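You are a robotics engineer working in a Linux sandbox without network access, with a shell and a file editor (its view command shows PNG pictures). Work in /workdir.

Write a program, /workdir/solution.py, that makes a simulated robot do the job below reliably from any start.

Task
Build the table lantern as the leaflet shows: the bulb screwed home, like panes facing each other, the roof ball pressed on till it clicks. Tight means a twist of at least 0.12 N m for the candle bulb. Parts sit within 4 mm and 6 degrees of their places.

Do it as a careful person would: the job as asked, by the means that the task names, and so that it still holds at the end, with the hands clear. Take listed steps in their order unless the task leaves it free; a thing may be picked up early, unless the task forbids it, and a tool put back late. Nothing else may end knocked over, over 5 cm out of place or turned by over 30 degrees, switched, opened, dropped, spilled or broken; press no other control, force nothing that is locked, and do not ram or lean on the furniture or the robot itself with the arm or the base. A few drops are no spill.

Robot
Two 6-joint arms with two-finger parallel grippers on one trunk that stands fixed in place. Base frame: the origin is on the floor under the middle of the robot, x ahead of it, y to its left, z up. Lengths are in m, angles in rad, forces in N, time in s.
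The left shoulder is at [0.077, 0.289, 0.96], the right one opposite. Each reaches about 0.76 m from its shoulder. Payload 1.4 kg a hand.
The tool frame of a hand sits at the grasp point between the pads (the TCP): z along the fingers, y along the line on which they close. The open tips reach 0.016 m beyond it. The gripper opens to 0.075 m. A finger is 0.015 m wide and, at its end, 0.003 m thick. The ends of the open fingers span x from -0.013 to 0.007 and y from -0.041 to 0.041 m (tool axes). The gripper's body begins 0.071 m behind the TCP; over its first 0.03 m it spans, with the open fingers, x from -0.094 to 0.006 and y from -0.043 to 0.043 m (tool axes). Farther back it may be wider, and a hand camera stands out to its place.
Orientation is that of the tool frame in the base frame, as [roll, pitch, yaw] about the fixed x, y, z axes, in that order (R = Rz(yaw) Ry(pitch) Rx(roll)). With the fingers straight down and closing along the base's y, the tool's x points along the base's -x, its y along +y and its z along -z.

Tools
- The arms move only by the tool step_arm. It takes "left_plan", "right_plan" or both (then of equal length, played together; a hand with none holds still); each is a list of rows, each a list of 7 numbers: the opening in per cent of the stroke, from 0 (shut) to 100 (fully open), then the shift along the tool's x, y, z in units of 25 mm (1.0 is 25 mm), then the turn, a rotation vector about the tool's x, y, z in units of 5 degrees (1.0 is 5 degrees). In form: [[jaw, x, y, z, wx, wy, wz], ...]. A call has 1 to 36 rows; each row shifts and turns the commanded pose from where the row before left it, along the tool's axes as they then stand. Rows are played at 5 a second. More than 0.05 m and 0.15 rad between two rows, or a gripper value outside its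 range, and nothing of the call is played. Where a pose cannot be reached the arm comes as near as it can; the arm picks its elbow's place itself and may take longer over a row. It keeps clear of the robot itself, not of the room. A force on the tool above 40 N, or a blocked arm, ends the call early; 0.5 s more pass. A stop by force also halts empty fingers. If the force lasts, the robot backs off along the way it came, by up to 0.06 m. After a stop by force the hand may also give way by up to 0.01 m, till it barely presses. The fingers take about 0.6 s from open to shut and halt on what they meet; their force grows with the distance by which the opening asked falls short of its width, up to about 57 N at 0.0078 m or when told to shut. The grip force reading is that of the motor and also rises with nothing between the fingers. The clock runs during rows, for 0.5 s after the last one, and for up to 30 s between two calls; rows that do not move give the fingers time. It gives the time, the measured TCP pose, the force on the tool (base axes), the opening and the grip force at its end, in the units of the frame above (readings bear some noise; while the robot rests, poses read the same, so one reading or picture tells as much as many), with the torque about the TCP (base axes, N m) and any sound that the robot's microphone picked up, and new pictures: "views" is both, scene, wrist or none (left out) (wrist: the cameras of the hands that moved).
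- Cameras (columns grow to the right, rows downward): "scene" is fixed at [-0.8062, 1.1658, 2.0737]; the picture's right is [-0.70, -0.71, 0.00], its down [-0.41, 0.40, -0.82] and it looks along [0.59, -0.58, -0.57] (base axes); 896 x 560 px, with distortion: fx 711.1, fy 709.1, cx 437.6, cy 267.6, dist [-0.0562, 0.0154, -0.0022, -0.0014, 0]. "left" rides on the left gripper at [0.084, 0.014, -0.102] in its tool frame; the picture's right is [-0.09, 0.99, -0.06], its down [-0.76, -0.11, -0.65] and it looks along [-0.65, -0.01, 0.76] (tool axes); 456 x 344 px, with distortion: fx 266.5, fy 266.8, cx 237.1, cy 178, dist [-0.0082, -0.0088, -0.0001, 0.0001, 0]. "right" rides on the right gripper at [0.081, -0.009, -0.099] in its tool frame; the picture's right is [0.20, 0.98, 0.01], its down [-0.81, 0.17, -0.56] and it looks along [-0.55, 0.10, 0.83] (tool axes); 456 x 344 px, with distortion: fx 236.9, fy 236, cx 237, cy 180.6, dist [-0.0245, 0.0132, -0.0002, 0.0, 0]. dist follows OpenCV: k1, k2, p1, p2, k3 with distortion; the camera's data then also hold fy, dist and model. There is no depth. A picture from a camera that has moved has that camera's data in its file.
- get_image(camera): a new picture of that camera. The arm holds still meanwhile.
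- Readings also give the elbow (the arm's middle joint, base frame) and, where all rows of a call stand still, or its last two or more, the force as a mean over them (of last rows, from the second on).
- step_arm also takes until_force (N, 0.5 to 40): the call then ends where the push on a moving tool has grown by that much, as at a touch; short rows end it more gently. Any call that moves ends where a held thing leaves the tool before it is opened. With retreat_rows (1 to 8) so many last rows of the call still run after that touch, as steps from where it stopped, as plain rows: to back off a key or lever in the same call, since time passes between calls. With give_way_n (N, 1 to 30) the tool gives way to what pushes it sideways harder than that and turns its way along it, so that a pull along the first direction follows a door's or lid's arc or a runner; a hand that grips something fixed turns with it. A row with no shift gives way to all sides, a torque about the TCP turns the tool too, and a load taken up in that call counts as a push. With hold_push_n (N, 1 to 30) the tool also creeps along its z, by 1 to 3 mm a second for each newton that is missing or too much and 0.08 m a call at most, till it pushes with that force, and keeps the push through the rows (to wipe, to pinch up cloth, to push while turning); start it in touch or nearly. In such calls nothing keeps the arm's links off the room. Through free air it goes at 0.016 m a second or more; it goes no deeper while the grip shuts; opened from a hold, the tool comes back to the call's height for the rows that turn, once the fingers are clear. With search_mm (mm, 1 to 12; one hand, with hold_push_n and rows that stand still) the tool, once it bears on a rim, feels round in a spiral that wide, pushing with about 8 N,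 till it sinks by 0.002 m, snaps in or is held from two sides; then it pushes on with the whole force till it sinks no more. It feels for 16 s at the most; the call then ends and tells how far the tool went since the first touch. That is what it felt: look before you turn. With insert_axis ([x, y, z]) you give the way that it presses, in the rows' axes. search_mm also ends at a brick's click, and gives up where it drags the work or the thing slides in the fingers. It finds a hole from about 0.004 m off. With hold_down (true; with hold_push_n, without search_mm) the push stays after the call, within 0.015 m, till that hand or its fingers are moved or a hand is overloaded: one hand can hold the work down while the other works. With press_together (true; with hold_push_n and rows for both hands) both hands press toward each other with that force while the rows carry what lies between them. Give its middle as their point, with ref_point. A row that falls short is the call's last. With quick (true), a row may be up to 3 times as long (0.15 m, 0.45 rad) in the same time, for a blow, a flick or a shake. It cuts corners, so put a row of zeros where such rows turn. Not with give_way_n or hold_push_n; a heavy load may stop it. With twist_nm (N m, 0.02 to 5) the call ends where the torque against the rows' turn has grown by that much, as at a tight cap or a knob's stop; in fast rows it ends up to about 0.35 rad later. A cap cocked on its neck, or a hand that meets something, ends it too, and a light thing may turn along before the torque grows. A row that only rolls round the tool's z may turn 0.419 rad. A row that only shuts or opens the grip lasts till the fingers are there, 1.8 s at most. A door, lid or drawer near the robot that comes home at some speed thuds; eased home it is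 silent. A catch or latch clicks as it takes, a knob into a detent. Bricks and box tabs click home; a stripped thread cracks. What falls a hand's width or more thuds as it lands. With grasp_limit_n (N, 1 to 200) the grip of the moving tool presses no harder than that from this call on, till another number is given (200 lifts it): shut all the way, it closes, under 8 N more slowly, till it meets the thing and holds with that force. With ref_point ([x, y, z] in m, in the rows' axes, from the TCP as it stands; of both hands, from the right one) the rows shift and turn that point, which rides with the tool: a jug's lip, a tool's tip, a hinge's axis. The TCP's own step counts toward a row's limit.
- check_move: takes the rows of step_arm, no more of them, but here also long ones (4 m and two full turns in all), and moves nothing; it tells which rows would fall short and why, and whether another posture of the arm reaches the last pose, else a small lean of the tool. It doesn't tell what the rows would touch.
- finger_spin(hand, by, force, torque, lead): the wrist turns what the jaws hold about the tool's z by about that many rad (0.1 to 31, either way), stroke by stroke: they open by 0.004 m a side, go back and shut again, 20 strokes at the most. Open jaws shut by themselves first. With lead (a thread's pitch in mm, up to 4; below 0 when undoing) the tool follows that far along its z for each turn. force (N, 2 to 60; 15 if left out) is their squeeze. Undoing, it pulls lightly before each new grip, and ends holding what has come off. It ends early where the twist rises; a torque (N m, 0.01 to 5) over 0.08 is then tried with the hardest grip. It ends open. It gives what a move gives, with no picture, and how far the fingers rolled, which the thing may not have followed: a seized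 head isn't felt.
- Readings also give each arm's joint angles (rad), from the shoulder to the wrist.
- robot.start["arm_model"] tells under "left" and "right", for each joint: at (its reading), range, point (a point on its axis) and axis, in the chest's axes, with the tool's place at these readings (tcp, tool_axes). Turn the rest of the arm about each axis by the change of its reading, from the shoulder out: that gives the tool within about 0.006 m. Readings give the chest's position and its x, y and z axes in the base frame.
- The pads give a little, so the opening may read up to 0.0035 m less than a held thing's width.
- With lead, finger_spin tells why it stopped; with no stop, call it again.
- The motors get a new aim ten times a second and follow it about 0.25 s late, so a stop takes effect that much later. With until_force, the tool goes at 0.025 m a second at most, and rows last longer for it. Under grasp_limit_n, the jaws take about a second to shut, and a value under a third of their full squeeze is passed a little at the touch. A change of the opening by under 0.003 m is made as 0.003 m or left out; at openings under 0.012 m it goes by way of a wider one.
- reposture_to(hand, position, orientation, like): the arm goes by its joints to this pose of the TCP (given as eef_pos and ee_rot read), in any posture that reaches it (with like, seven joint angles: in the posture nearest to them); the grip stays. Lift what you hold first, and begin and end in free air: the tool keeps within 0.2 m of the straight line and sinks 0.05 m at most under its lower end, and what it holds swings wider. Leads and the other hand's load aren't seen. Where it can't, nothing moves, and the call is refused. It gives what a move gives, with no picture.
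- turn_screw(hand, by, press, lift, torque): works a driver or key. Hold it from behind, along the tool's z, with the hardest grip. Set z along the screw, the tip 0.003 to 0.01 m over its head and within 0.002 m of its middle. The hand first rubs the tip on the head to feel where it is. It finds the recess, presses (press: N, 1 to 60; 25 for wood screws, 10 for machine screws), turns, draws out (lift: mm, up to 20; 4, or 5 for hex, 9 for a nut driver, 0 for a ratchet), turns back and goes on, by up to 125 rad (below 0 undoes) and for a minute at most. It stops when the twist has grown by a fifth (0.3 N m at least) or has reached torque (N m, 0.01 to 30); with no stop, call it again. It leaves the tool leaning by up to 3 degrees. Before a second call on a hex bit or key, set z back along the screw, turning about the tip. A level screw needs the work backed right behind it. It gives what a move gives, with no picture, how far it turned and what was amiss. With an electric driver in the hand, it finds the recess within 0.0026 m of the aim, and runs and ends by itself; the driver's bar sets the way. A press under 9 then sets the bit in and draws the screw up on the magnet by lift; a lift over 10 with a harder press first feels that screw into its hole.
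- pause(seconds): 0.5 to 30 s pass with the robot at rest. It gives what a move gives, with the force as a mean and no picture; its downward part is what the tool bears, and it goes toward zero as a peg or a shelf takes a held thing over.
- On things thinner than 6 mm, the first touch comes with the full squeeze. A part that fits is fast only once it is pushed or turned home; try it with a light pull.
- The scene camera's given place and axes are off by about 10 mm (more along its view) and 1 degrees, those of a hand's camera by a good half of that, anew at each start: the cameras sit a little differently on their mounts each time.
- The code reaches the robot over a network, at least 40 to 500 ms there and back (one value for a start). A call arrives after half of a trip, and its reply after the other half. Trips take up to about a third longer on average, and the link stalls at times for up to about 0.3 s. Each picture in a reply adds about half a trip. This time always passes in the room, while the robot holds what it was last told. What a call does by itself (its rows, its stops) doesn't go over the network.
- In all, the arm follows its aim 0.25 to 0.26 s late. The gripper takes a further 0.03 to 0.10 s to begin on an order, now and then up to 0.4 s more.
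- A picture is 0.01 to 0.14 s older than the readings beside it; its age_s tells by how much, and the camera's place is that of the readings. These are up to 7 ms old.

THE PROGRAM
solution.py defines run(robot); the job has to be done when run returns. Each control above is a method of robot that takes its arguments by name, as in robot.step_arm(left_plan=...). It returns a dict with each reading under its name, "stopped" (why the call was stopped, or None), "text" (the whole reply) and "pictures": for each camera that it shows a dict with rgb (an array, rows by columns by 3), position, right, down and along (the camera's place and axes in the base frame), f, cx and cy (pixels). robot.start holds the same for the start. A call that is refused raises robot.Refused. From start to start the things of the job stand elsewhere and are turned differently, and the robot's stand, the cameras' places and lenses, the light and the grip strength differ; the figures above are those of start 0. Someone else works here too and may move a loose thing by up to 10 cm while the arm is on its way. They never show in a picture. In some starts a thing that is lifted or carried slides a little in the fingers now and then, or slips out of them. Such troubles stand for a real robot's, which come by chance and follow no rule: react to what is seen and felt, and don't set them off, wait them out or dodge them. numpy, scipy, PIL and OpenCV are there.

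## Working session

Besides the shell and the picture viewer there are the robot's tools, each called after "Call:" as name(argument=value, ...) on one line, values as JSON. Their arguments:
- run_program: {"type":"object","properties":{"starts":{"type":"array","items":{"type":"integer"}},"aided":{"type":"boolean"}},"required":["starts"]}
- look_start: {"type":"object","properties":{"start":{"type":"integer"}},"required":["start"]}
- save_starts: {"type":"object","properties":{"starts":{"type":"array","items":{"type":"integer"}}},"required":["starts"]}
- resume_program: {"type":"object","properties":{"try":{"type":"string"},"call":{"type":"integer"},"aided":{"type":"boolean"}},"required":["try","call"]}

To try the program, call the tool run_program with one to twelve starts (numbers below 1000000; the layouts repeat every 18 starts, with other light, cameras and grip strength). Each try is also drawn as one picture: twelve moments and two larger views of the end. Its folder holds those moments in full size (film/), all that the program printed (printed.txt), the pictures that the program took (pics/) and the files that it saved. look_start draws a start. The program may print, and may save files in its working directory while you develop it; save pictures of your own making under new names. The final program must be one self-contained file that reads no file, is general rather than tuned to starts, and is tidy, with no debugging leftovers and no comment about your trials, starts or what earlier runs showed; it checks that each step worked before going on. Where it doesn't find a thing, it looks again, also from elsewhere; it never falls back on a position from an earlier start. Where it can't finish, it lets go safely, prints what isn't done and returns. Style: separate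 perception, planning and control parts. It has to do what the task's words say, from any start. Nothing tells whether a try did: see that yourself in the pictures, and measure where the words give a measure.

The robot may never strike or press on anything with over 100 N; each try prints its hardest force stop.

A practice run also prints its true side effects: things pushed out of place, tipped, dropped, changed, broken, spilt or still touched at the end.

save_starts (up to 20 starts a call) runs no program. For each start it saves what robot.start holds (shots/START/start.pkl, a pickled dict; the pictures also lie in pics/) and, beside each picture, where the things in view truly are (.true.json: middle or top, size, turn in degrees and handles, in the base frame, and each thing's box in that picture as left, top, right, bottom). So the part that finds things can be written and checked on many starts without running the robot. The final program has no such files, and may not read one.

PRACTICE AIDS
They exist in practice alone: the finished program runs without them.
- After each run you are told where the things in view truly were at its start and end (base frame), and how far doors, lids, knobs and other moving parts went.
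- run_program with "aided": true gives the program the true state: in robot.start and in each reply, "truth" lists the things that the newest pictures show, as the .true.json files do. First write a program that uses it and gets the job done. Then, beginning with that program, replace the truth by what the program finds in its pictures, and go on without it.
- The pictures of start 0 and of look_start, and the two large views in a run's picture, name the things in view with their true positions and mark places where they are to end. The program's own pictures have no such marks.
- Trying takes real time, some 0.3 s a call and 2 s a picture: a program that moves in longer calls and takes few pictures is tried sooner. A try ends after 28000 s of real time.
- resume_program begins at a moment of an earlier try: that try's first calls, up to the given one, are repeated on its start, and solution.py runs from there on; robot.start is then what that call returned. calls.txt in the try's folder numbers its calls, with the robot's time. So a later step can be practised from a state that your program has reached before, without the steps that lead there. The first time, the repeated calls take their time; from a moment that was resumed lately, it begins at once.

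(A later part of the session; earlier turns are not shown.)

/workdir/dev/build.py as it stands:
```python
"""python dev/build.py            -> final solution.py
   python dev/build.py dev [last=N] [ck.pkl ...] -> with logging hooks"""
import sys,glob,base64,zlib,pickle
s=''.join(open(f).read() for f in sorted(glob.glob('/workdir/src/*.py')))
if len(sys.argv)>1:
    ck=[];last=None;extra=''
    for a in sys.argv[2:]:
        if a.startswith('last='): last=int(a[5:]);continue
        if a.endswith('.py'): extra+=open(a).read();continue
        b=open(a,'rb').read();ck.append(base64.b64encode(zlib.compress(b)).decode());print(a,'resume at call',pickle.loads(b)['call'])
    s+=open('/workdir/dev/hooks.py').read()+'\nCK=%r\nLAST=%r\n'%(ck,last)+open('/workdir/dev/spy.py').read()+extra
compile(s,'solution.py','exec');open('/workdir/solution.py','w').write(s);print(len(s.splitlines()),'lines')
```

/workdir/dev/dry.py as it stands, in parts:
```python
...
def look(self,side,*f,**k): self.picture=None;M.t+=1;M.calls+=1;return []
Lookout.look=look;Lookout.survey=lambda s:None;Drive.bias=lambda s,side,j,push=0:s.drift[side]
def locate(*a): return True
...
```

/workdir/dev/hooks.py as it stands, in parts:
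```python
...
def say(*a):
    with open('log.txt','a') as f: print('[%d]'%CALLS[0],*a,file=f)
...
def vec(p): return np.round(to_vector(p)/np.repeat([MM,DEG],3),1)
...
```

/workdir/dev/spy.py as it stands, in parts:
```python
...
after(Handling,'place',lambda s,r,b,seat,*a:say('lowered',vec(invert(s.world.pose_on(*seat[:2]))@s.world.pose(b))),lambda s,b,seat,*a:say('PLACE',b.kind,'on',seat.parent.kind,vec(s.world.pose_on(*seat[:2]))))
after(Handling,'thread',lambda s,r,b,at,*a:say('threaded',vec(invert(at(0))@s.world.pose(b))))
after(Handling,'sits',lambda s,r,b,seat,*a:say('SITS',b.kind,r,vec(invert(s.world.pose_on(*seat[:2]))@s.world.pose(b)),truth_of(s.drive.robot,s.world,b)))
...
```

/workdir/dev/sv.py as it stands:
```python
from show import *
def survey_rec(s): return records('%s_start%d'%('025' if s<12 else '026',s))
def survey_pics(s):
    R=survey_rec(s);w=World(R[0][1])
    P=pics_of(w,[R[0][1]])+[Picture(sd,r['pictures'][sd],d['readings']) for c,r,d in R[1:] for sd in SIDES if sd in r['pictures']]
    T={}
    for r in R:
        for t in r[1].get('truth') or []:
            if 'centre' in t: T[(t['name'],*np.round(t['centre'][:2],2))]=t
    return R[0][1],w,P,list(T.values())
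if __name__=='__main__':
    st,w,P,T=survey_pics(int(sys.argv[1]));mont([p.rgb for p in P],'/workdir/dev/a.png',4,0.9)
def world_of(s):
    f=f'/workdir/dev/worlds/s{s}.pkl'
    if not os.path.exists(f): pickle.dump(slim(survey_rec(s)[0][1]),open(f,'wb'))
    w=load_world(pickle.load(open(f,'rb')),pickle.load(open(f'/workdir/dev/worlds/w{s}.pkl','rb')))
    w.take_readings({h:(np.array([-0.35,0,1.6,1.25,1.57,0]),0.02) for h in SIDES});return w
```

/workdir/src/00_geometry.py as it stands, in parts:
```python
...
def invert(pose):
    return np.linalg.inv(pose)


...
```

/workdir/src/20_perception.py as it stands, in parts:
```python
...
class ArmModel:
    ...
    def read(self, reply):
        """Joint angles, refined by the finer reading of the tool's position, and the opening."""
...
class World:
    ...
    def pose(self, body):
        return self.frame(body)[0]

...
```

```bash
cd /workdir/dev && sed -i 's/^Lookout.look=look;/Lookout.look=look;Drive.hoist=lambda s,side,g:s.glide(side,g,0.04);/' dry.py && (python dry.py 0 1 2 3 4 5 6 7 8 | cut -c1-250 > o1.txt & python dry.py j4=-4.5 9 10 11 12 13 14 15 16 17 | cut -c1-250 > o2.txt; wait; cat o1.txt o2.txt)
```

```text
The lantern is built.
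0 30s sim 1317 calls 434 frL25>pl plL1>ta frR35>ta buL10(36)>pl poL7(36)>pl poL7(36)>pl poL7(26)>pl poL7(32)>pl paR23(32)>pl paR30(32)>pl paR23(29)>pl paR23(29)>pl frL25(26)>pl roR20(29)>pl views3 baR18>ta views3 baR17(19)>ro baL5
The lantern is built.
1 28s sim 1243 calls 413 frR25>pl plR1>ta frR15>ta buL1(32)>pl poL14(36)>pl poL7(36)>pl poL7(26)>pl poR15(29)>pl paR23(32)>pl paR30(23)>pl paR30(36)>pl paR30(29)>pl frR29(26)>pl roR15(26)>pl views3 baL17(21)>ro baR1
The lantern is built.
2 26s sim 1269 calls 416 frR25>pl plR20>ta frR30>ta buL10(32)>pl poL15(26)>pl poL15(29)>pl poR22(29)>pl poL22(29)>pl paR22(29)>pl paR22(26)>pl paR30(32)>pl paR22(32)>pl frR10(32)>pl roR20(23)>pl views3 baL3(21)>ro baR5
The lantern is built.
3 29s sim 1253 calls 412 frR25>pl plR30>ta frR35>ta buL0(32)>pl poL14(32)>pl poL14(32)>pl poL22(32)>pl poL15(32)>pl paR30(29)>pl paR30(26)>pl paR30(32)>pl paR38(29)>pl frR15(29)>pl roR25(26)>pl views3 baL11(23)>ro baR4
The lantern is built.
4 30s sim 1274 calls 417 frR30>pl plL19>ta frR35>ta buL0(36)>pl poL7(32)>pl poL7(29)>pl poL7(26)>pl poL15(29)>pl paR23(32)>pl paR30(32)>pl paR30(26)>pl paR30(26)>pl frL30(26)>pl roR20(26)>pl views3 baR26(21)>ro baL4
The lantern is built.
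5 38s sim 1321 calls 436 frR30>pl plR0>ta frR35>ta buL11(32)>pl poL15(32)>pl poL15(36)>pl poL7(29)>pl poR15(36)>pl paR23(32)>pl paR30(32)>pl paR23(29)>pl paR23(23)>pl frR30(26)>pl roR5(32)>pl views3 baR13>ta views3 baR21(19)>ro baR10
The lantern is built.
6 36s sim 1425 calls 465 frL30>pl plL0>ta frL30>ta buL10(32)>pl poL7(36)>pl poL7(29)>pl poL7(26)>pl poL15(29)>pl paR23(26)>pl paL60(29)>pa paR30(29)>pl paR23(32)>pl paR30(23)>pl frL30(26)>pl roR20(26)>pl views3 baR35>ta views3 baR17(21)>ro baL0
The lantern is built.
7 36s sim 1324 calls 436 frR25>pl plL19>ta frL15>ta buL10(32)>pl poL15(32)>pl poL7(29)>pl poL7(29)>pl poL15(29)>pl paR23(32)>pl paR30(32)>pl paR23(29)>pl paR23(23)>pl frL40(23)>pl roR20(29)>pl views3 baR13>ta views3 baR22(23)>ro baR10
The lantern is built.
8 33s sim 1376 calls 445 frR30>pl plR0>ta frR35>ta buR10(32)>pl poR7(26)>pl poR7(32)>pl poR7(29)>pl poR7(36)>pl paR23(26)>pl paR23(26)>pl paR23(29)>pl paR37(36)>pl frR30(29)>pl roR15(23)>pl views3 baR25>ta views3 baR31(21)>ro baR0
The lantern is built.
9 25s sim 1319 calls 434 frL35>pl plR30>ta frR30>ta buL1(29)>pl poL22(29)>pl poL22(32)>pl poL37(29)>pl poL0 poL45(32)>pl poL7 paR30(23)>pl paR45(26)>pl paR37(26)>pl paL23(29)>pl frR25(32)>pl roR30(23)>pl views3 baR2(19)>ro baL5
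The lantern is built.
10 33s sim 1359 calls 451 frR30>pl plL30>ta frR35>ta buL1(29)>pl poL22(26)>pl poL22(29)>pl poL30(32)>pl poL0 poL37(29)>pl poL8 paR30(32)>pl paR37(29)>pl paR30(29)>pl paR37(26)>pl frR30(26)>pl roR30(26)>pl views3 baR1>ta views3 baR27(21)>ro baL0
pressing the roof ball on: neither arm can bring the ball to its place
pressing the roof ball on: neither arm can bring the ball to its place
pressing the roof ball on: neither arm can bring the ball to its place
Not done: pressing the roof ball on
11 33s sim 1188 calls 391 frR25>pl plR20>ta frR30>ta buR10(36)>pl poL22(26)>pl poL22(29)>pl poL22(29)>pl poL37(26)>pl poR7 paR22(29)>pl paR37(29)>pl paR22(26)>pl paR30(26)>pl frR15(32)>pl roR25(26)>pl views3 views3 views3
  gaps [[ 4.   30.   17.23 30.  ]
 [14.   30.   30.   30.  ]] [393.5 -57.7 972.3  19.  144.2  -6. ] [0.75 0.31 1.53 0.95 2.07 0.92]
the roof: there is no free way for the right arm
  gaps [[ 4.   30.   17.23 30.  ]
 [14.   30.   30.   30.  ]] [393.5 -57.7 972.3  19.  144.2  -6. ] [0.75 0.31 1.53 0.95 2.07 0.92]
the roof: there is no free way for the right arm
  gaps [[ 4.   30.   17.23 30.  ]
 [14.   30.   30.   30.  ]] [393.5 -57.7 972.3  19.  144.2  -6. ] [0.75 0.31 1.53 0.95 2.07 0.92]
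the roof: there is no free way for the right arm
Not done: the roof, pressing the roof ball on
12 53s sim 1236 calls 405 frR25>pl plR0>ta frR30>ta buL20(23)>pl poR45(29)>pl poR0 poR45(32)>pl poR7 poL45(29)>pl poR7 poL45(29)>pl poL0 paR22(32)>pl paR37(32)>pl paR15(23)>pl paR30(26)>pl frR25(32)>pl roR35>ta
The lantern is built.
13 35s sim 1341 calls 436 frR25>pl plR10>ta frR35>ta buL10(36)>pl poL15(32)>pl poL15(32)>pl poR15(36)>pl poL15(36)>pl paR30(32)>pl paR38(32)>pl paR30(26)>pl paR30(29)>pl frR25(26)>pl roR20(26)>pl views3 baR3>ta views3 baR22(23)>ro baR5
The lantern is built.
14 37s sim 1337 calls 437 frR25>pl plL9>ta frR29>ta buL10(32)>pl poL14(36)>pl poL7(29)>pl poL7(26)>pl poL23(29)>pl paR23(32)>pl paR30(29)>pl paR23(29)>pl paR30(23)>pl frL25(26)>pl roR20(29)>pl views3 baR23>ta views3 baR17(19)>ro baR1
The lantern is built.
15 27s sim 1251 calls 411 frR30>pl plR20>ta frR35>ta buL0(36)>pl poL15(32)>pl poL15(32)>pl poL22(36)>pl poL15(32)>pl paR30(32)>pl paR38(29)>pl paR30(29)>pl paR30(26)>pl frR30(26)>pl roR20(26)>pl views3 baR31(19)>ro baR10
The lantern is built.
16 28s sim 1273 calls 421 frR25>pl plR0>ta frR35>ta buL0(32)>pl poL15(36)>pl poL15(36)>pl poL15(29)>pl poR15(32)>pl paR23(29)>pl paR23(23)>pl paR23(26)>pl paR23(29)>pl frR25(26)>pl roR15(26)>pl views3 baL27(21)>ro baR10
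The lantern is built.
17 25s sim 1247 calls 422 frL25>pl plL30>ta frL35>ta buL0(36)>pl poL15(32)>pl poL22(26)>pl poL30(32)>pl poL0 poL37(BLIND)>pl poL7 paL30(29)>pl paL38(29)>pl paR45(26)>pl paR45(29)>pl frR40(26)>pl roL20(26)>pl views3 baR4(23)>ro baL5
```

```bash
cd /workdir && python - <<'EOF'
p='/workdir/dev/spy.py';s=open(p).read()
s=s.replace("lambda s,r,b,at,*a:say('threaded',vec(invert(at(0))@s.world.pose(b)))","lambda s,r,b,at,*a:say('threaded',vec(invert(at(0))@s.world.pose(b)),b.grooves if b.kind=='post' else '')")
open(p,'w').write(s)
EOF
python dev/build.py dev
```

```text
2439 lines
```

Call:
run_program(starts=[0,1,2,3,4,5,6,7,8,9,10,12], aided=true)

```text
start 0: the program ran to its end; ended at 1754 s after 672 calls; force stops 0; side effects: none; picture: runs/028_start0/film.png
truly, at the start (base frame, m): lantern plinth middle [0.515, 0.046, 0.767], turned -87.0 degrees; grooved post middle [0.29, 0.185, 0.814], turned -82.0 degrees; grooved post middle [0.335, 0.191, 0.814], turned 8.0 degrees; grooved post middle [0.381, 0.198, 0.814], turned -172.0 degrees; grooved post middle [0.426, 0.205, 0.814], turned -82.0 degrees; lantern pane middle [0.414, -0.176, 0.799], turned -82.0 degrees; lantern pane middle [0.459, -0.169, 0.799], turned -82.0 degrees; lantern pane middle [0.499, -0.163, 0.799], turned -82.0 degrees; lantern pane middle [0.533, -0.158, 0.799], turned -82.0 degrees; top frame middle [0.337, -0.049, 0.745], turned -75.0 degrees; copper roof middle [0.332, -0.208, 0.768], turned -73.0 degrees; roof ball middle [0.544, -0.073, 0.748], turned -45.0 degrees; brass foot cup middle [0.466, -0.509, 0.745], turned -66.0 degrees; glazed ball middle [0.481, -0.382, 0.761], turned -35.0 degrees; black neck sleeve middle [0.447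, -0.311, 0.746], turned -115.0 degrees; brass-footed lampholder middle [0.582, -0.503, 0.76], turned 94.0 degrees
truly, at the end (base frame, m): lantern plinth middle [0.321, 0.029, 0.767], turned -84.0 degrees; grooved post middle [0.366, 0.084, 0.822], turned 5.0 degrees; grooved post middle [0.266, 0.074, 0.822], turned 96.0 degrees; grooved post middle [0.276, -0.025, 0.822], turned -174.0 degrees; lantern pane middle [0.271, 0.024, 0.825], turned -84.0 degrees; top frame middle [0.321, 0.029, 0.887], turned -84.0 degrees; copper roof middle [0.321, 0.029, 0.916], turned -84.0 degrees; roof ball middle [0.321, 0.029, 0.952], turned -78.0 degrees; glazed ball middle [0.481, -0.382, 0.761], turned -35.0 degrees; black neck sleeve middle [0.447, -0.311, 0.746], turned -115.0 degrees; brass foot cup middle [0.466, -0.509, 0.745], turned -66.0 degrees; brass-footed lampholder middle [0.582, -0.503, 0.76], turned 94.0 degrees; bulb packet middle [0.523, 0.606, 0.756], turned -8.0 degrees; maple barrel middle [0.561, -0.621, 0.751], turned -74.0 degrees; white spares box lid flap middle [0.488, 0.685, 0.74], turned to 0.0 degrees (shut 90.0, open 0.0)
truly, parts that move: white spares box lid flap turns from 90 (shut) to 0 (open) degrees: 0 at the start, 0 to 0 on the way, 0 at the end
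amber pane 2: the pane jams on its way in
pressing the roof ball on: the ball did not click
pressing the roof ball on: the ball did not click
pressing the roof ball on: the ball did not click
pressing the roof ball on: the ball did not click
pressing the roof ball on: the ball did not click
pressing the roof ball on: the ball did not click
pressing the roof ball on: the ball did not click
Not done: pressing the roof ball on

start 1: the program ran to its end; ended at 681 s after 255 calls; force stops 0; side effects: ln post0 is still touched; picture: runs/028_start1/film.png
truly, at the start (base frame, m): lantern plinth middle [0.52, -0.116, 0.767], turned -148.0 degrees; grooved post middle [0.343, 0.103, 0.817], turned -97.0 degrees; grooved post middle [0.391, 0.097, 0.817], turned -7.0 degrees; grooved post middle [0.44, 0.091, 0.817], turned 173.0 degrees; grooved post middle [0.488, 0.084, 0.817], turned -97.0 degrees; lantern pane middle [0.369, -0.279, 0.801], turned -97.0 degrees; lantern pane middle [0.412, -0.284, 0.801], turned -97.0 degrees; lantern pane middle [0.454, -0.289, 0.801], turned -97.0 degrees; lantern pane middle [0.497, -0.295, 0.801], turned -97.0 degrees; top frame middle [0.297, -0.044, 0.743], turned -98.0 degrees; copper roof middle [0.279, -0.253, 0.768], turned -103.0 degrees; candle bulb middle [0.279, 0.111, 0.789], turned 83.0 degrees; roof ball middle [0.428, 0.198, 0.746], turned 178.0 degrees; black neck sleeve middle [0.396, -0.49, 0.743], turned -100.0 degrees; leaflet middle [0.764, -0.154, 0.869], turned -100.0 degrees
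truly, at the end (base frame, m): lantern plinth middle [0.312, -0.05, 0.767], turned 177.0 degrees; grooved post middle [0.34, 0.102, 0.848], turned -98.0 degrees; grooved post middle [0.368, 0.0, 0.825], turned -2.0 degrees; grooved post middle [0.262, 0.006, 0.825], turned 88.0 degrees; grooved post middle [0.256, -0.1, 0.825], turned 177.0 degrees; lantern pane middle [0.369, -0.279, 0.801], turned -97.0 degrees; lantern pane middle [0.412, -0.284, 0.801], turned -97.0 degrees; lantern pane middle [0.454, -0.289, 0.801], turned -97.0 degrees; lantern pane middle [0.497, -0.295, 0.801], turned -97.0 degrees; top frame middle [0.276, -0.255, 0.766], turned 76.0 degrees; copper roof middle [0.276, -0.255, 0.768], turned -105.0 degrees; candle bulb middle [0.312, -0.05, 0.824], turned 150.0 degrees; roof ball middle [0.428, 0.198, 0.746], turned 178.0 degrees; bulb packet middle [0.654, 0.402, 0.755], turned 16.0 degrees; white spares box right lid wing middle [0.563, 0.623, 0.738], turned to 0.0 degrees (shut 90.0, open 0.0)
truly, parts that move: white spares box right lid wing turns from 90 (shut) to 0 (open) degrees: 0 at the start, 0 to 0 on the way, 0 at the end
setting the plinth within reach: neither arm can bring the frame to its place
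post 4: the right arm cannot get to its goal
post 4: the right arm cannot get to its goal
post 4: the right arm cannot get to its goal
post 4: the right arm cannot get to its goal
post 4: the right arm cannot get to its goal
post 4: the right arm cannot get to its goal
post 4: the right arm cannot get to its goal
clearing the hands: neither arm can bring the frame to its place
clearing the hands: neither arm can bring the frame to its place
clearing the hands: neither arm can bring the frame to its place
clearing the hands: neither arm can bring the frame to its place
clearing the hands: neither arm can bring the frame to its place
clearing the hands: neither arm can bring the frame to its place
clearing the hands: neither arm can bring the frame to its place
Not done: post 4, amber pane 1, amber pane 2, green pane 1, green pane 2, the top frame, the roof, pressing the roof ball on

start 2: the program ran to its end; ended at 1854 s after 800 calls; force stops 0; side effects: none; picture: runs/028_start2/film.png
truly, at the start (base frame, m): lantern plinth middle [0.577, -0.071, 0.763], turned -132.0 degrees; grooved post middle [0.429, 0.093, 0.812], turned -97.0 degrees; grooved post middle [0.477, 0.087, 0.812], turned -7.0 degrees; grooved post middle [0.524, 0.081, 0.812], turned 173.0 degrees; grooved post middle [0.572, 0.075, 0.812], turned -97.0 degrees; lantern pane middle [0.575, -0.303, 0.796], turned -97.0 degrees; lantern pane middle [0.498, -0.294, 0.796], turned -97.0 degrees; lantern pane middle [0.539, -0.299, 0.796], turned -97.0 degrees; lantern pane middle [0.45, -0.288, 0.796], turned -97.0 degrees; top frame middle [0.363, -0.071, 0.739], turned -93.0 degrees; copper roof middle [0.359, -0.271, 0.764], turned -101.0 degrees; candle bulb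 middle [0.367, 0.101, 0.785], turned 83.0 degrees; roof ball middle [0.487, 0.206, 0.743], turned -121.0 degrees; black neck sleeve middle [0.542, -0.439, 0.74], turned -139.0 degrees
truly, at the end (base frame, m): lantern plinth middle [0.366, -0.062, 0.763], turned -96.0 degrees; grooved post middle [0.32, -0.004, 0.82], turned 84.0 degrees; grooved post middle [0.309, -0.108, 0.82], turned 174.0 degrees; grooved post middle [0.424, -0.016, 0.82], turned -6.0 degrees; lantern pane middle [0.372, -0.011, 0.823], turned 173.0 degrees; lantern pane middle [0.315, -0.056, 0.823], turned -96.0 degrees; top frame middle [0.366, -0.062, 0.888], turned -7.0 degrees; copper roof middle [0.366, -0.061, 0.918], turned -97.0 degrees; roof ball middle [0.366, -0.061, 0.955], turned 79.0 degrees; glazed ball middle [0.468, -0.505, 0.756], turned -125.0 degrees; black neck sleeve middle [0.542, -0.439, 0.74], turned -139.0 degrees; brass foot cup middle [0.424, -0.619, 0.738], turned -129.0 degrees; linen shade middle [0.634, -0.523, 0.779], turned -40.0 degrees; brass-footed lampholder middle [0.582, -0.636, 0.755], turned 43.0 degrees
post 4: the post's grooves face another way
green pane 2: the pane does not sit where it should
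green pane 2: the pane does not sit where it should
the top frame: the frame is no longer where it was
pressing the roof ball on: the ball did not click
pressing the roof ball on: the ball did not click
pressing the roof ball on: the ball did not click
pressing the roof ball on: the ball did not click
pressing the roof ball on: the ball did not click
pressing the roof ball on: the ball did not click
pressing the roof ball on: the ball did not click
Not done: pressing the roof ball on

start 3: the program ran to its end; ended at 339 s after 117 calls; force stops 0; side effects: none; picture: runs/028_start3/film.png
truly, at the start (base frame, m): lantern plinth middle [0.54, -0.011, 0.77], turned 98.0 degrees; grooved post middle [0.355, 0.121, 0.823], turned -90.0 degrees; grooved post middle [0.406, 0.121, 0.823], turned 0.0 degrees; grooved post middle [0.458, 0.121, 0.823], turned 180.0 degrees; grooved post middle [0.509, 0.12, 0.823], turned -90.0 degrees; lantern pane middle [0.418, -0.254, 0.806], turned -90.0 degrees; lantern pane middle [0.515, -0.255, 0.806], turned -90.0 degrees; lantern pane middle [0.47, -0.254, 0.806], turned -90.0 degrees; lantern pane middle [0.554, -0.255, 0.806], turned -90.0 degrees; top frame middle [0.328, -0.032, 0.745], turned -93.0 degrees; copper roof middle [0.315, -0.223, 0.771], turned -87.0 degrees; candle bulb middle [0.287, 0.122, 0.794], turned 90.0 degrees; roof ball middle [0.396, 0.2, 0.749], turned 112.0 degrees; glazed ball middle [0.445, -0.468, 0.761], turned -97.0 degrees; black neck sleeve middle [0.43, -0.385, 0.745], turned -50.0 degrees; brass foot cup middle [0.489, -0.601, 0.744], turned -53.0 degrees
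truly, at the end (base frame, m): lantern plinth middle [0.329, -0.036, 0.77], turned 90.0 degrees; grooved post middle [0.355, 0.121, 0.823], turned -90.0 degrees; grooved post middle [0.406, 0.121, 0.823], turned 0.0 degrees; grooved post middle [0.458, 0.121, 0.823], turned 180.0 degrees; grooved post middle [0.509, 0.12, 0.823], turned -90.0 degrees; lantern pane middle [0.418, -0.254, 0.806], turned -90.0 degrees; lantern pane middle [0.515, -0.255, 0.806], turned -90.0 degrees; lantern pane middle [0.47, -0.254, 0.806], turned -90.0 degrees; lantern pane middle [0.554, -0.255, 0.806], turned -90.0 degrees; top frame middle [0.534, -0.061, 0.745], turned 90.0 degrees; copper roof middle [0.315, -0.223, 0.771], turned -87.0 degrees; candle bulb middle [0.329, -0.036, 0.839], turned 60.0 degrees; roof ball middle [0.396, 0.2, 0.749], turned 112.0 degrees; glazed ball middle [0.445, -0.468, 0.761], turned -97.0 degrees; black neck sleeve middle [0.43, -0.385, 0.745], turned -50.0 degrees; brass foot cup middle [0.489, -0.601, 0.744], turned -53.0 degrees
truly, parts that move: white spares box right lid wing turns from 90 (shut) to 0 (open) degrees: 0 at the start, 0 to 0 on the way, 0 at the end
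screwing the bulb home: the right arm cannot get to its goal
screwing the bulb home: the right arm cannot get to its goal
screwing the bulb home: the right arm cannot get to its goal
screwing the bulb home: the right arm cannot get to its goal
screwing the bulb home: the right arm cannot get to its goal
screwing the bulb home: the right arm cannot get to its goal
screwing the bulb home: the right arm cannot get to its goal
Not done: screwing the bulb home, post 1, post 2, post 3, post 4, amber pane 1, amber pane 2, green pane 1, green pane 2, the top frame, the roof, pressing the roof ball on

start 4: the program ran to its end; ended at 1964 s after 811 calls; force stops 0; side effects: none; picture: runs/028_start4/film.png
truly, at the start (base frame, m): lantern plinth middle [0.528, 0.042, 0.769], turned -56.0 degrees; grooved post middle [0.329, 0.145, 0.819], turned -85.0 degrees; grooved post middle [0.378, 0.15, 0.819], turned 5.0 degrees; grooved post middle [0.428, 0.155, 0.819], turned -175.0 degrees; grooved post middle [0.477, 0.159, 0.819], turned -85.0 degrees; lantern pane middle [0.481, -0.217, 0.803], turned 95.0 degrees; lantern pane middle [0.524, -0.213, 0.803], turned -85.0 degrees; lantern pane middle [0.431, -0.222, 0.803], turned 95.0 degrees; lantern pane middle [0.561, -0.209, 0.803], turned -85.0 degrees; top frame middle [0.306, 0.013, 0.744], turned -87.0 degrees; copper roof middle [0.325, -0.171, 0.77], turned -93.0 degrees; candle bulb middle [0.264, 0.139, 0.791], turned 95.0 degrees; roof ball middle [0.614, -0.252, 0.748], turned -112.0 degrees; glazed ball middle [0.463, -0.466, 0.761], turned -120.0 degrees; black neck sleeve middle [0.452, -0.339, 0.745], turned -106.0 degrees; brass foot cup middle [0.482, -0.578, 0.743],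 turned -78.0 degrees
truly, at the end (base frame, m): lantern plinth middle [0.316, 0.009, 0.769], turned -83.0 degrees; grooved post middle [0.363, 0.069, 0.827], turned 7.0 degrees; grooved post middle [0.256, 0.056, 0.827], turned 97.0 degrees; lantern pane middle [0.309, 0.063, 0.831], turned -173.0 degrees; top frame middle [0.315, 0.009, 0.898], turned 97.0 degrees; copper roof middle [0.314, 0.01, 0.93], turned -83.0 degrees; roof ball middle [0.314, 0.01, 0.968], turned 167.0 degrees; glazed ball middle [0.463, -0.466, 0.761], turned -120.0 degrees; black neck sleeve middle [0.452, -0.339, 0.745], turned -106.0 degrees; brass foot cup middle [0.482, -0.578, 0.743], turned -78.0 degrees; maple barrel middle [0.482, -0.657, 0.751], turned -31.0 degrees; brass-footed lampholder middle [0.585, -0.573, 0.76], turned 133.0 degrees; bulb packet middle [0.596, 0.524, 0.755], turned 51.0 degrees; white spares box lid flap middle [0.557, 0.635, 0.739], turned to 0.0 degrees (shut 90.0, open 0.0); linen shade middle [0.701, -0.385, 0.785], turned -43.0 degrees
truly, parts that move: white spares box lid flap turns from 90 (shut) to 0 (open) degrees: 0 at the start, 0 to 0 on the way, 0 at the end; white spares box right lid wing turns from 90 (shut) to 0 (open) degrees: 0 at the start, 0 to 0 on the way, 0 at the end
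amber pane 2: the pane does not sit where it should
green pane 1: the pane jams on its way in
green pane 1: the pane jams on its way in
green pane 2: the pane jams on its way in
green pane 2: the pane jams on its way in
green pane 2: the pane jams on its way in
pressing the roof ball on: neither arm can bring the ball to its place
pressing the roof ball on: neither arm can bring the ball to its place
pressing the roof ball on: the ball does not go in
pressing the roof ball on: the ball did not click
pressing the roof ball on: the ball did not click
pressing the roof ball on: the ball did not click
pressing the roof ball on: the ball did not click
Not done: pressing the roof ball on

start 5: the program ran to its end; ended at 1588 s after 656 calls; force stops 0; side effects: none; picture: runs/028_start5/film.png
truly, at the start (base frame, m): lantern plinth middle [0.459, -0.104, 0.774], turned -99.0 degrees; grooved post middle [0.349, 0.066, 0.819], turned -101.0 degrees; grooved post middle [0.393, 0.058, 0.819], turned -11.0 degrees; grooved post middle [0.437, 0.049, 0.819], turned 169.0 degrees; grooved post middle [0.481, 0.04, 0.819], turned -101.0 degrees; lantern pane middle [0.344, -0.315, 0.805], turned -101.0 degrees; lantern pane middle [0.459, -0.338, 0.805], turned 79.0 degrees; lantern pane middle [0.388, -0.324, 0.805], turned -101.0 degrees; lantern pane middle [0.426, -0.331, 0.805], turned 79.0 degrees; top frame middle [0.272, -0.063, 0.752], turned -103.0 degrees; copper roof middle [0.236, -0.284, 0.775], turned -111.0 degrees; candle bulb middle [0.292, 0.078, 0.794], turned 79.0 degrees; roof ball middle [0.564, -0.161, 0.755], turned 45.0 degrees; black neck sleeve middle [0.317, -0.496, 0.753], turned -130.0 degrees; glazed ball middle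 [0.378, -0.53, 0.767], turned -149.0 degrees; bulb packet middle [0.642, 0.354, 0.764], turned -63.0 degrees
truly, at the end (base frame, m): lantern plinth middle [0.315, -0.063, 0.774], turned -99.0 degrees; grooved post middle [0.355, -0.118, 0.827], turned -99.0 degrees; grooved post middle [0.275, -0.006, 0.827], turned 81.0 degrees; grooved post middle [0.259, -0.102, 0.827], turned 170.0 degrees; lantern pane middle [0.307, -0.11, 0.83], turned 171.0 degrees; lantern pane middle [0.268, -0.054, 0.83], turned 80.0 degrees; top frame middle [0.315, -0.063, 0.891], turned 81.0 degrees; copper roof middle [0.315, -0.063, 0.919], turned -98.0 degrees; roof ball middle [0.315, -0.063, 0.954], turned -114.0 degrees; black neck sleeve middle [0.317, -0.496, 0.753], turned -130.0 degrees; glazed ball middle [0.378, -0.53, 0.767], turned -149.0 degrees; brass-footed lampholder middle [0.379, -0.632, 0.767], turned 70.0 degrees; brass foot cup middle [0.299, -0.658, 0.752], turned -100.0 degrees; linen shade middle [0.56, -0.597, 0.79], turned -104.0 degrees; bulb packet middle [0.642, 0.354, 0.764], turned -63.0 degrees; white spares box right lid wing middle [0.602, 0.57, 0.747], turned to 0.0 degrees (shut 90.0, open 0.0)
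truly, parts that move: white spares box right lid wing turns from 90 (shut) to 0 (open) degrees: 0 at the start, 0 to 0 on the way, 0 at the end
pressing the roof ball on: the ball did not click
pressing the roof ball on: the ball did not click
pressing the roof ball on: the ball did not click
pressing the roof ball on: the ball did not click
pressing the roof ball on: the ball did not click
pressing the roof ball on: the ball did not click
pressing the roof ball on: the ball did not click
Not done: pressing the roof ball on

start 6: the program ran to its end; ended at 1899 s after 736 calls; force stops 0; side effects: none; picture: runs/028_start6/film.png
truly, at the start (base frame, m): lantern plinth middle [0.549, 0.097, 0.763], turned -77.0 degrees; grooved post middle [0.33, 0.203, 0.813], turned -81.0 degrees; grooved post middle [0.379, 0.21, 0.813], turned 9.0 degrees; grooved post middle [0.428, 0.217, 0.813], turned -171.0 degrees; grooved post middle [0.477, 0.225, 0.813], turned -81.0 degrees; lantern pane middle [0.58, -0.139, 0.797], turned -81.0 degrees; lantern pane middle [0.544, -0.144, 0.797], turned -81.0 degrees; lantern pane middle [0.501, -0.151, 0.797], turned -81.0 degrees; lantern pane middle [0.452, -0.158, 0.797], turned -81.0 degrees; top frame middle [0.348, 0.087, 0.738], turned -73.0 degrees; copper roof middle [0.319, -0.153, 0.764], turned 94.0 degrees; candle bulb middle [0.266, 0.193, 0.785], turned 99.0 degrees; roof ball middle [0.617, -0.038, 0.742], turned 37.0 degrees; glazed ball middle [0.488, -0.416, 0.755], turned -126.0 degrees; brass foot cup middle [0.534, -0.514, 0.738], turned -83.0 degrees; black neck sleeve middle [0.526, -0.282, 0.739], turned -27.0 degrees
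truly, at the end (base frame, m): lantern plinth middle [0.342, 0.042, 0.763], turned 97.0 degrees; grooved post middle [0.402, -0.005, 0.821], turned -83.0 degrees; grooved post middle [0.389, 0.101, 0.821], turned 7.0 degrees; grooved post middle [0.282, 0.088, 0.821], turned 97.0 degrees; grooved post middle [0.295, -0.018, 0.821], turned -173.0 degrees; lantern pane middle [0.349, -0.011, 0.825], turned -173.0 degrees; lantern pane middle [0.289, 0.035, 0.825], turned -83.0 degrees; top frame middle [0.342, 0.041, 0.892], turned -173.0 degrees; copper roof middle [0.343, 0.04, 0.923], turned 97.0 degrees; roof ball middle [0.343, 0.04, 0.961], turned -178.0 degrees; glazed ball middle [0.488, -0.416, 0.755], turned -126.0 degrees; black neck sleeve middle [0.526, -0.282, 0.739], turned -27.0 degrees; brass foot cup middle [0.534, -0.514, 0.738], turned -83.0 degrees; bulb packet middle [0.532, 0.579, 0.751], turned 63.0 degrees; maple barrel middle [0.561, -0.604, 0.747], turned -97.0 degrees; brass-footed lampholder middle [0.66, -0.434, 0.753], turned 83.0 degrees
post 2: there is no free way for the right arm
pressing the roof ball on: the ball did not click
pressing the roof ball on: the ball did not click
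pressing the roof ball on: the ball did not click
pressing the roof ball on: the ball did not click
pressing the roof ball on: the ball did not click
pressing the roof ball on: the ball did not click
pressing the roof ball on: the ball did not click
Not done: pressing the roof ball on

start 7: the program ran to its end; ended at 1860 s after 717 calls; force stops 0; side effects: none; picture: runs/028_start7/film.png
truly, at the start (base frame, m): lantern plinth middle [0.501, 0.028, 0.777], turned -73.0 degrees; grooved post middle [0.344, 0.148, 0.826], turned -87.0 degrees; grooved post middle [0.392, 0.15, 0.826], turned 3.0 degrees; grooved post middle [0.439, 0.153, 0.826], turned -177.0 degrees; grooved post middle [0.486, 0.155, 0.826], turned -87.0 degrees; lantern pane middle [0.43, -0.223, 0.81], turned -87.0 degrees; lantern pane middle [0.555, -0.217, 0.81], turned 93.0 degrees; lantern pane middle [0.478, -0.221, 0.81], turned -87.0 degrees; lantern pane middle [0.519, -0.219, 0.81], turned 93.0 degrees; top frame middle [0.313, 0.017, 0.754], turned -87.0 degrees; copper roof middle [0.324, -0.209, 0.778], turned 176.0 degrees; candle bulb middle [0.282, 0.145, 0.799], turned 93.0 degrees; roof ball middle [0.557, -0.136, 0.757], turned -12.0 degrees; glazed ball middle [0.447, -0.493, 0.769], turned -88.0 degrees; brass foot cup middle [0.459, -0.575, 0.753], turned -70.0 degrees; black neck sleeve middle [0.489, -0.331, 0.755], turned -122.0 degrees
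truly, at the end (base frame, m): lantern plinth middle [0.34, -0.021, 0.777], turned -89.0 degrees; grooved post middle [0.289, -0.073, 0.834], turned -179.0 degrees; grooved post middle [0.393, -0.071, 0.834], turned -88.0 degrees; grooved post middle [0.287, 0.029, 0.834], turned 91.0 degrees; grooved post middle [0.391, 0.032, 0.834], turned -89.0 degrees; lantern pane middle [0.34, -0.072, 0.837], turned -180.0 degrees; lantern pane middle [0.338, 0.031, 0.837], turned 2.0 degrees; lantern pane middle [0.288, -0.022, 0.837], turned 91.0 degrees; lantern pane middle [0.429, -0.223, 0.81], turned 93.0 degrees; top frame middle [0.507, 0.038, 0.754], turned -157.0 degrees; copper roof middle [0.324, -0.209, 0.778], turned 176.0 degrees; candle bulb middle [0.34, -0.021, 0.833], turned 90.0 degrees; roof ball middle [0.555, -0.136, 0.757], turned -19.0 degrees; glazed ball middle [0.447, -0.493, 0.769], turned -88.0 degrees; black neck sleeve middle [0.489, -0.331, 0.755], turned -122.0 degrees; brass foot cup middle [0.459, -0.575, 0.753], turned -70.0 degrees
truly, parts that move: white spares box right lid wing turns from 90 (shut) to 0 (open) degrees: 0 at the start, 0 to 0 on the way, 0 at the end; white spares box lid flap turns from 90 (shut) to 0 (open) degrees: 0 at the start, 0 to 0 on the way, 0 at the end
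green pane 2: the pane jams on its way in
green pane 2: the pane does not go in
green pane 2: the pane jams on its way in
green pane 2: the pane does not go in
green pane 2: the pane jams on its way in
green pane 2: the pane jams on its way in
green pane 2: the pane does not go in
clearing the hands: the pane does not sit where it should
Not done: green pane 2, the top frame, the roof, pressing the roof ball on

start 8: the program ran to its end; ended at 1670 s after 651 calls; force stops 0; side effects: none; picture: runs/028_start8/film.png
truly, at the start (base frame, m): lantern plinth middle [0.507, -0.243, 0.77], turned -54.0 degrees; grooved post middle [0.32, -0.135, 0.82], turned -76.0 degrees; grooved post middle [0.367, -0.123, 0.82], turned 14.0 degrees; grooved post middle [0.415, -0.112, 0.82], turned -166.0 degrees; grooved post middle [0.462, -0.1, 0.82], turned -76.0 degrees; lantern pane middle [0.474, -0.483, 0.804], turned -76.0 degrees; lantern pane middle [0.562, -0.462, 0.804], turned -76.0 degrees; lantern pane middle [0.521, -0.472, 0.804], turned -76.0 degrees; lantern pane middle [0.598, -0.453, 0.804], turned -76.0 degrees; top frame middle [0.326, -0.275, 0.746], turned -73.0 degrees; copper roof middle [0.347, -0.457, 0.771], turned 15.0 degrees; candle bulb middle [0.258, -0.15, 0.792], turned 104.0 degrees; roof ball middle [0.628, -0.172, 0.749], turned 40.0 degrees; bulb packet middle [0.492, 0.266, 0.758], turned 28.0 degrees; black neck sleeve middle [0.573, -0.594, 0.747], turned -109.0 degrees
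truly, at the end (base frame, m): lantern plinth middle [0.385, -0.261, 0.77], turned -15.0 degrees; grooved post middle [0.45, -0.223, 0.828], turned -15.0 degrees; grooved post middle [0.347, -0.196, 0.828], turned 75.0 degrees; grooved post middle [0.32, -0.298, 0.828], turned 165.0 degrees; grooved post middle [0.422, -0.326, 0.828], turned -105.0 degrees; lantern pane middle [0.372, -0.311, 0.831], turned -15.0 degrees; lantern pane middle [0.398, -0.21, 0.831], turned -15.0 degrees; top frame middle [0.385, -0.261, 0.897], turned 165.0 degrees; copper roof middle [0.385, -0.261, 0.928], turned -15.0 degrees; roof ball middle [0.385, -0.261, 0.966], turned 148.0 degrees; white spares box right lid wing middle [0.342, 0.43, 0.741], turned to 0.0 degrees (shut 90.0, open 0.0); white spares box right back ear middle [0.311, 0.513, 0.741], turned to 0.0 degrees (shut 90.0, open 0.0); white spares box lid middle [0.457, 0.46, 0.741], turned to 0.0 degrees (shut 90.0, open 0.0); white spares box lid flap middle [0.476, 0.382, 0.741], turned to 0.0 degrees (shut 90.0, open 0.0); bulb packet middle [0.492, 0.266, 0.758], turned 28.0 degrees; white spares box back wall middle [0.437, 0.543, 0.741], turned to -0.0 degrees (shut 90.0, open 0.0)
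truly, parts that move: white spares box right lid wing turns from 90 (shut) to 0 (open) degrees: 0 at the start, 0 to 0 on the way, 0 at the end; white spares box lid flap turns from 90 (shut) to 0 (open) degrees: 0 at the start, 0 to 0 on the way, 0 at the end; white spares box right back ear turns from 90 (shut) to 0 (open) degrees: 0 at the start, 0 to 0 on the way, 0 at the end; white spares box lid turns from 90 (shut) to 0 (open) degrees: 0 at the start, 0 to 0 on the way, 0 at the end; white spares box back wall turns from 90 (shut) to 0 (open) degrees: -0 at the start, -0 to -0 on the way, -0 at the end
green pane 2: the left arm was stopped on its way: None
pressing the roof ball on: the ball did not click
pressing the roof ball on: the ball did not click
pressing the roof ball on: the ball did not click
pressing the roof ball on: the ball did not click
pressing the roof ball on: the ball did not click
pressing the roof ball on: the ball did not click
pressing the roof ball on: the ball did not click
Not done: pressing the roof ball on

start 9: the program ran to its end; ended at 1080 s after 331 calls; force stops 0; side effects: none; picture: runs/028_start9/film.png
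truly, at the start (base frame, m): lantern plinth middle [0.577, -0.008, 0.767], turned -122.0 degrees; grooved post middle [0.548, 0.227, 0.819], turned -137.0 degrees; grooved post middle [0.583, 0.19, 0.819], turned -47.0 degrees; grooved post middle [0.618, 0.153, 0.819], turned 133.0 degrees; grooved post middle [0.653, 0.116, 0.819], turned -137.0 degrees; lantern pane middle [0.322, -0.079, 0.802], turned -137.0 degrees; lantern pane middle [0.383, -0.144, 0.802], turned -137.0 degrees; lantern pane middle [0.352, -0.111, 0.802], turned -137.0 degrees; lantern pane middle [0.414, -0.176, 0.802], turned -137.0 degrees; top frame middle [0.46, 0.161, 0.742], turned -132.0 degrees; copper roof middle [0.249, -0.008, 0.768], turned -143.0 degrees; candle bulb middle [0.502, 0.276, 0.79], turned 43.0 degrees; roof ball middle [0.49, -0.154, 0.745], turned -129.0 degrees; black neck sleeve middle [0.254, -0.283, 0.742], turned -145.0 degrees; glazed ball middle [0.202, -0.32, 0.758], turned -161.0 degrees; linen shade middle [0.349, -0.425, 0.78], turned 176.0 degrees
truly, at the end (base frame, m): lantern plinth middle [0.408, 0.092, 0.767], turned -172.0 degrees; grooved post middle [0.548, 0.227, 0.819], turned -137.0 degrees; grooved post middle [0.583, 0.19, 0.819], turned -47.0 degrees; grooved post middle [0.618, 0.153, 0.819], turned 133.0 degrees; grooved post middle [0.653, 0.116, 0.819], turned -137.0 degrees; lantern pane middle [0.322, -0.079, 0.802], turned -137.0 degrees; lantern pane middle [0.383, -0.144, 0.802], turned -137.0 degrees; lantern pane middle [0.352, -0.111, 0.802], turned -137.0 degrees; lantern pane middle [0.414, -0.176, 0.802], turned -137.0 degrees; top frame middle [0.421, 0.109, 0.776], turned 110.0 degrees; copper roof middle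 [0.249, -0.008, 0.768], turned -143.0 degrees; candle bulb middle [0.502, 0.276, 0.79], turned 43.0 degrees; roof ball middle [0.49, -0.154, 0.745], turned -129.0 degrees; linen shade middle [0.349, -0.425, 0.78], turned 176.0 degrees; brass-footed lampholder middle [0.199, -0.409, 0.755], turned -9.0 degrees; glazed ball middle [0.202, -0.32, 0.758], turned -161.0 degrees
setting the plinth within reach: the plinth does not go all the way down
setting the plinth within reach: the plinth does not sit where it should
setting the plinth within reach: the plinth was not found
setting the plinth within reach: the plinth was not found
setting the plinth within reach: the plinth was not found
setting the plinth within reach: the plinth was not found
setting the plinth within reach: the plinth was not found
Not done: setting the plinth within reach, screwing the bulb home, post 1, post 2, post 3, post 4, amber pane 1, amber pane 2, green pane 1, green pane 2, the top frame, the roof, pressing the roof ball on

start 10: the program ran to its end; ended at 1524 s after 565 calls; force stops 0; side effects: ln pane1 is still touched; picture: runs/028_start10/film.png
truly, at the start (base frame, m): lantern plinth middle [0.566, -0.036, 0.759], turned -17.0 degrees; grooved post middle [0.561, 0.203, 0.806], turned -136.0 degrees; grooved post middle [0.593, 0.17, 0.806], turned -46.0 degrees; grooved post middle [0.626, 0.137, 0.806], turned 134.0 degrees; grooved post middle [0.658, 0.104, 0.806], turned -136.0 degrees; lantern pane middle [0.402, -0.17, 0.791], turned 44.0 degrees; lantern pane middle [0.373, -0.141, 0.791], turned -136.0 degrees; lantern pane middle [0.426, -0.195, 0.791], turned 44.0 degrees; lantern pane middle [0.341, -0.108, 0.791], turned -136.0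 degrees; top frame middle [0.468, 0.127, 0.736], turned -40.0 degrees; copper roof middle [0.254, -0.03, 0.76], turned -137.0 degrees; candle bulb middle [0.518, 0.247, 0.78], turned 44.0 degrees; roof ball middle [0.49, -0.354, 0.74], turned -105.0 degrees; black neck sleeve middle [0.321, -0.273, 0.737], turned -170.0 degrees; glazed ball middle [0.168, -0.292, 0.751], turned -83.0 degrees; linen shade middle [0.348, -0.394, 0.776], turned -176.0 degrees
truly, at the end (base frame, m): lantern plinth middle [0.411, 0.065, 0.759], turned -82.0 degrees; grooved post middle [0.368, 0.009, 0.814], turned -172.0 degrees; grooved post middle [0.453, 0.122, 0.814], turned 8.0 degrees; grooved post middle [0.353, 0.108, 0.814], turned 98.0 degrees; grooved post middle [0.467, 0.023, 0.814], turned -82.0 degrees; lantern pane middle [0.402, -0.17, 0.791], turned 44.0 degrees; lantern pane middle [0.372, -0.139, 0.814], turned -136.0 degrees; lantern pane middle [0.426, -0.195, 0.791], turned 44.0 degrees; lantern pane middle [0.341, -0.108, 0.791], turned -136.0 degrees; top frame middle [0.542, -0.088, 0.736], turned 134.0 degrees; copper roof middle [0.254, -0.03, 0.76], turned -137.0 degrees; candle bulb middle [0.411, 0.065, 0.813], turned 35.0 degrees; roof ball middle [0.49, -0.354, 0.74], turned -105.0 degrees; linen shade middle [0.348, -0.394, 0.776], turned -176.0 degrees; glazed ball middle [0.168, -0.292, 0.751], turned -83.0 degrees; brass-footed lampholder middle [0.233, -0.422, 0.753], turned 45.0 degrees
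amber pane 1: the pane does not go all the way down
amber pane 1: the pane does not go all the way down
amber pane 1: the pane does not go all the way down
amber pane 1: the pane does not go all the way down
amber pane 1: the pane does not go all the way down
amber pane 1: the pane does not go all the way down
amber pane 1: the pane jams on its way in
clearing the hands: the pane does not go all the way down
clearing the hands: the pane does not go all the way down
clearing the hands: the pane does not go all the way down
clearing the hands: the pane does not go all the way down
clearing the hands: the pane does not go all the way down
clearing the hands: the pane does not go all the way down
clearing the hands: the pane does not go all the way down
Not done: amber pane 1, amber pane 2, green pane 1, green pane 2, the top frame, the roof, pressing the roof ball on

start 12: the program ran to its end; ended at 1651 s after 533 calls; force stops 0; side effects: none; picture: runs/028_start12/film.png
truly, at the start (base frame, m): lantern plinth middle [0.536, -0.225, 0.762], turned 126.0 degrees; grooved post middle [0.583, 0.059, 0.81], turned -149.0 degrees; grooved post middle [0.607, 0.018, 0.81], turned -59.0 degrees; grooved post middle [0.632, -0.023, 0.81], turned 121.0 degrees; grooved post middle [0.656, -0.064, 0.81], turned -149.0 degrees; lantern pane middle [0.32, -0.233, 0.795], turned 31.0 degrees; lantern pane middle [0.36, -0.3, 0.795], turned 31.0 degrees; lantern pane middle [0.296, -0.192, 0.795], turned 31.0 degrees; lantern pane middle [0.342, -0.269, 0.795], turned 31.0 degrees; top frame middle [0.398, -0.041, 0.738], turned -36.0 degrees; copper roof middle [0.222, -0.104, 0.763], turned -149.0 degrees; candle bulb middle [0.551, 0.112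, 0.784], turned 31.0 degrees; roof ball middle [0.439, -0.31, 0.742], turned -84.0 degrees; black neck sleeve middle [0.219, -0.336, 0.739], turned -122.0 degrees; glazed ball middle [0.12, -0.382, 0.754], turned -152.0 degrees; linen shade middle [0.194, -0.515, 0.779], turned -131.0 degrees
truly, at the end (base frame, m): lantern plinth middle [0.405, -0.059, 0.762], turned -122.0 degrees; grooved post middle [0.583, 0.059, 0.81], turned -149.0 degrees; grooved post middle [0.607, 0.018, 0.81], turned -59.0 degrees; grooved post middle [0.632, -0.023, 0.81], turned 121.0 degrees; grooved post middle [0.656, -0.064, 0.81], turned -149.0 degrees; lantern pane middle [0.32, -0.233, 0.795], turned 31.0 degrees; lantern pane middle [0.36, -0.299, 0.795], turned 31.0 degrees; lantern pane middle [0.296, -0.192, 0.795], turned 31.0 degrees; lantern pane middle [0.342, -0.269, 0.795], turned 31.0 degrees; top frame middle [0.25, -0.413, 0.738], turned -49.0 degrees; copper roof middle [0.222, -0.104, 0.763], turned -149.0 degrees; candle bulb middle [0.405, -0.059, 0.824], turned 147.0 degrees; roof ball middle [0.439, -0.31, 0.742], turned -84.0 degrees; black neck sleeve middle [0.218, -0.335, 0.739], turned -122.0 degrees; linen shade middle [0.176, -0.548, 0.779], turned -126.0 degrees; glazed ball middle [0.12, -0.382, 0.754], turned -152.0 degrees
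finding the kit: not all of the kit was found
finding the kit: not all of the kit was found
finding the kit: not all of the kit was found
finding the kit: not all of the kit was found
finding the kit: not all of the kit was found
finding the kit: not all of the kit was found
setting the plinth within reach: the plinth does not sit where it should
setting the plinth within reach: the plinth slipped out of the fingers
setting the plinth within reach: the plinth was not found
setting the plinth within reach: something has been moved where the frame is to go
screwing the bulb home: the right arm cannot get to its goal
screwing the bulb home: the right arm cannot get to its goal
screwing the bulb home: the right arm cannot get to its goal
screwing the bulb home: the right arm cannot get to its goal
screwing the bulb home: the right arm cannot get to its goal
screwing the bulb home: the right arm cannot get to its goal
screwing the bulb home: the right arm cannot get to its goal
clearing the hands: the frame does not sit where it should
Not done: screwing the bulb home, post 1, post 2, post 3, post 4, amber pane 1, amber pane 2, green pane 1, green pane 2, the top frame, the roof, pressing the roof ball on
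```

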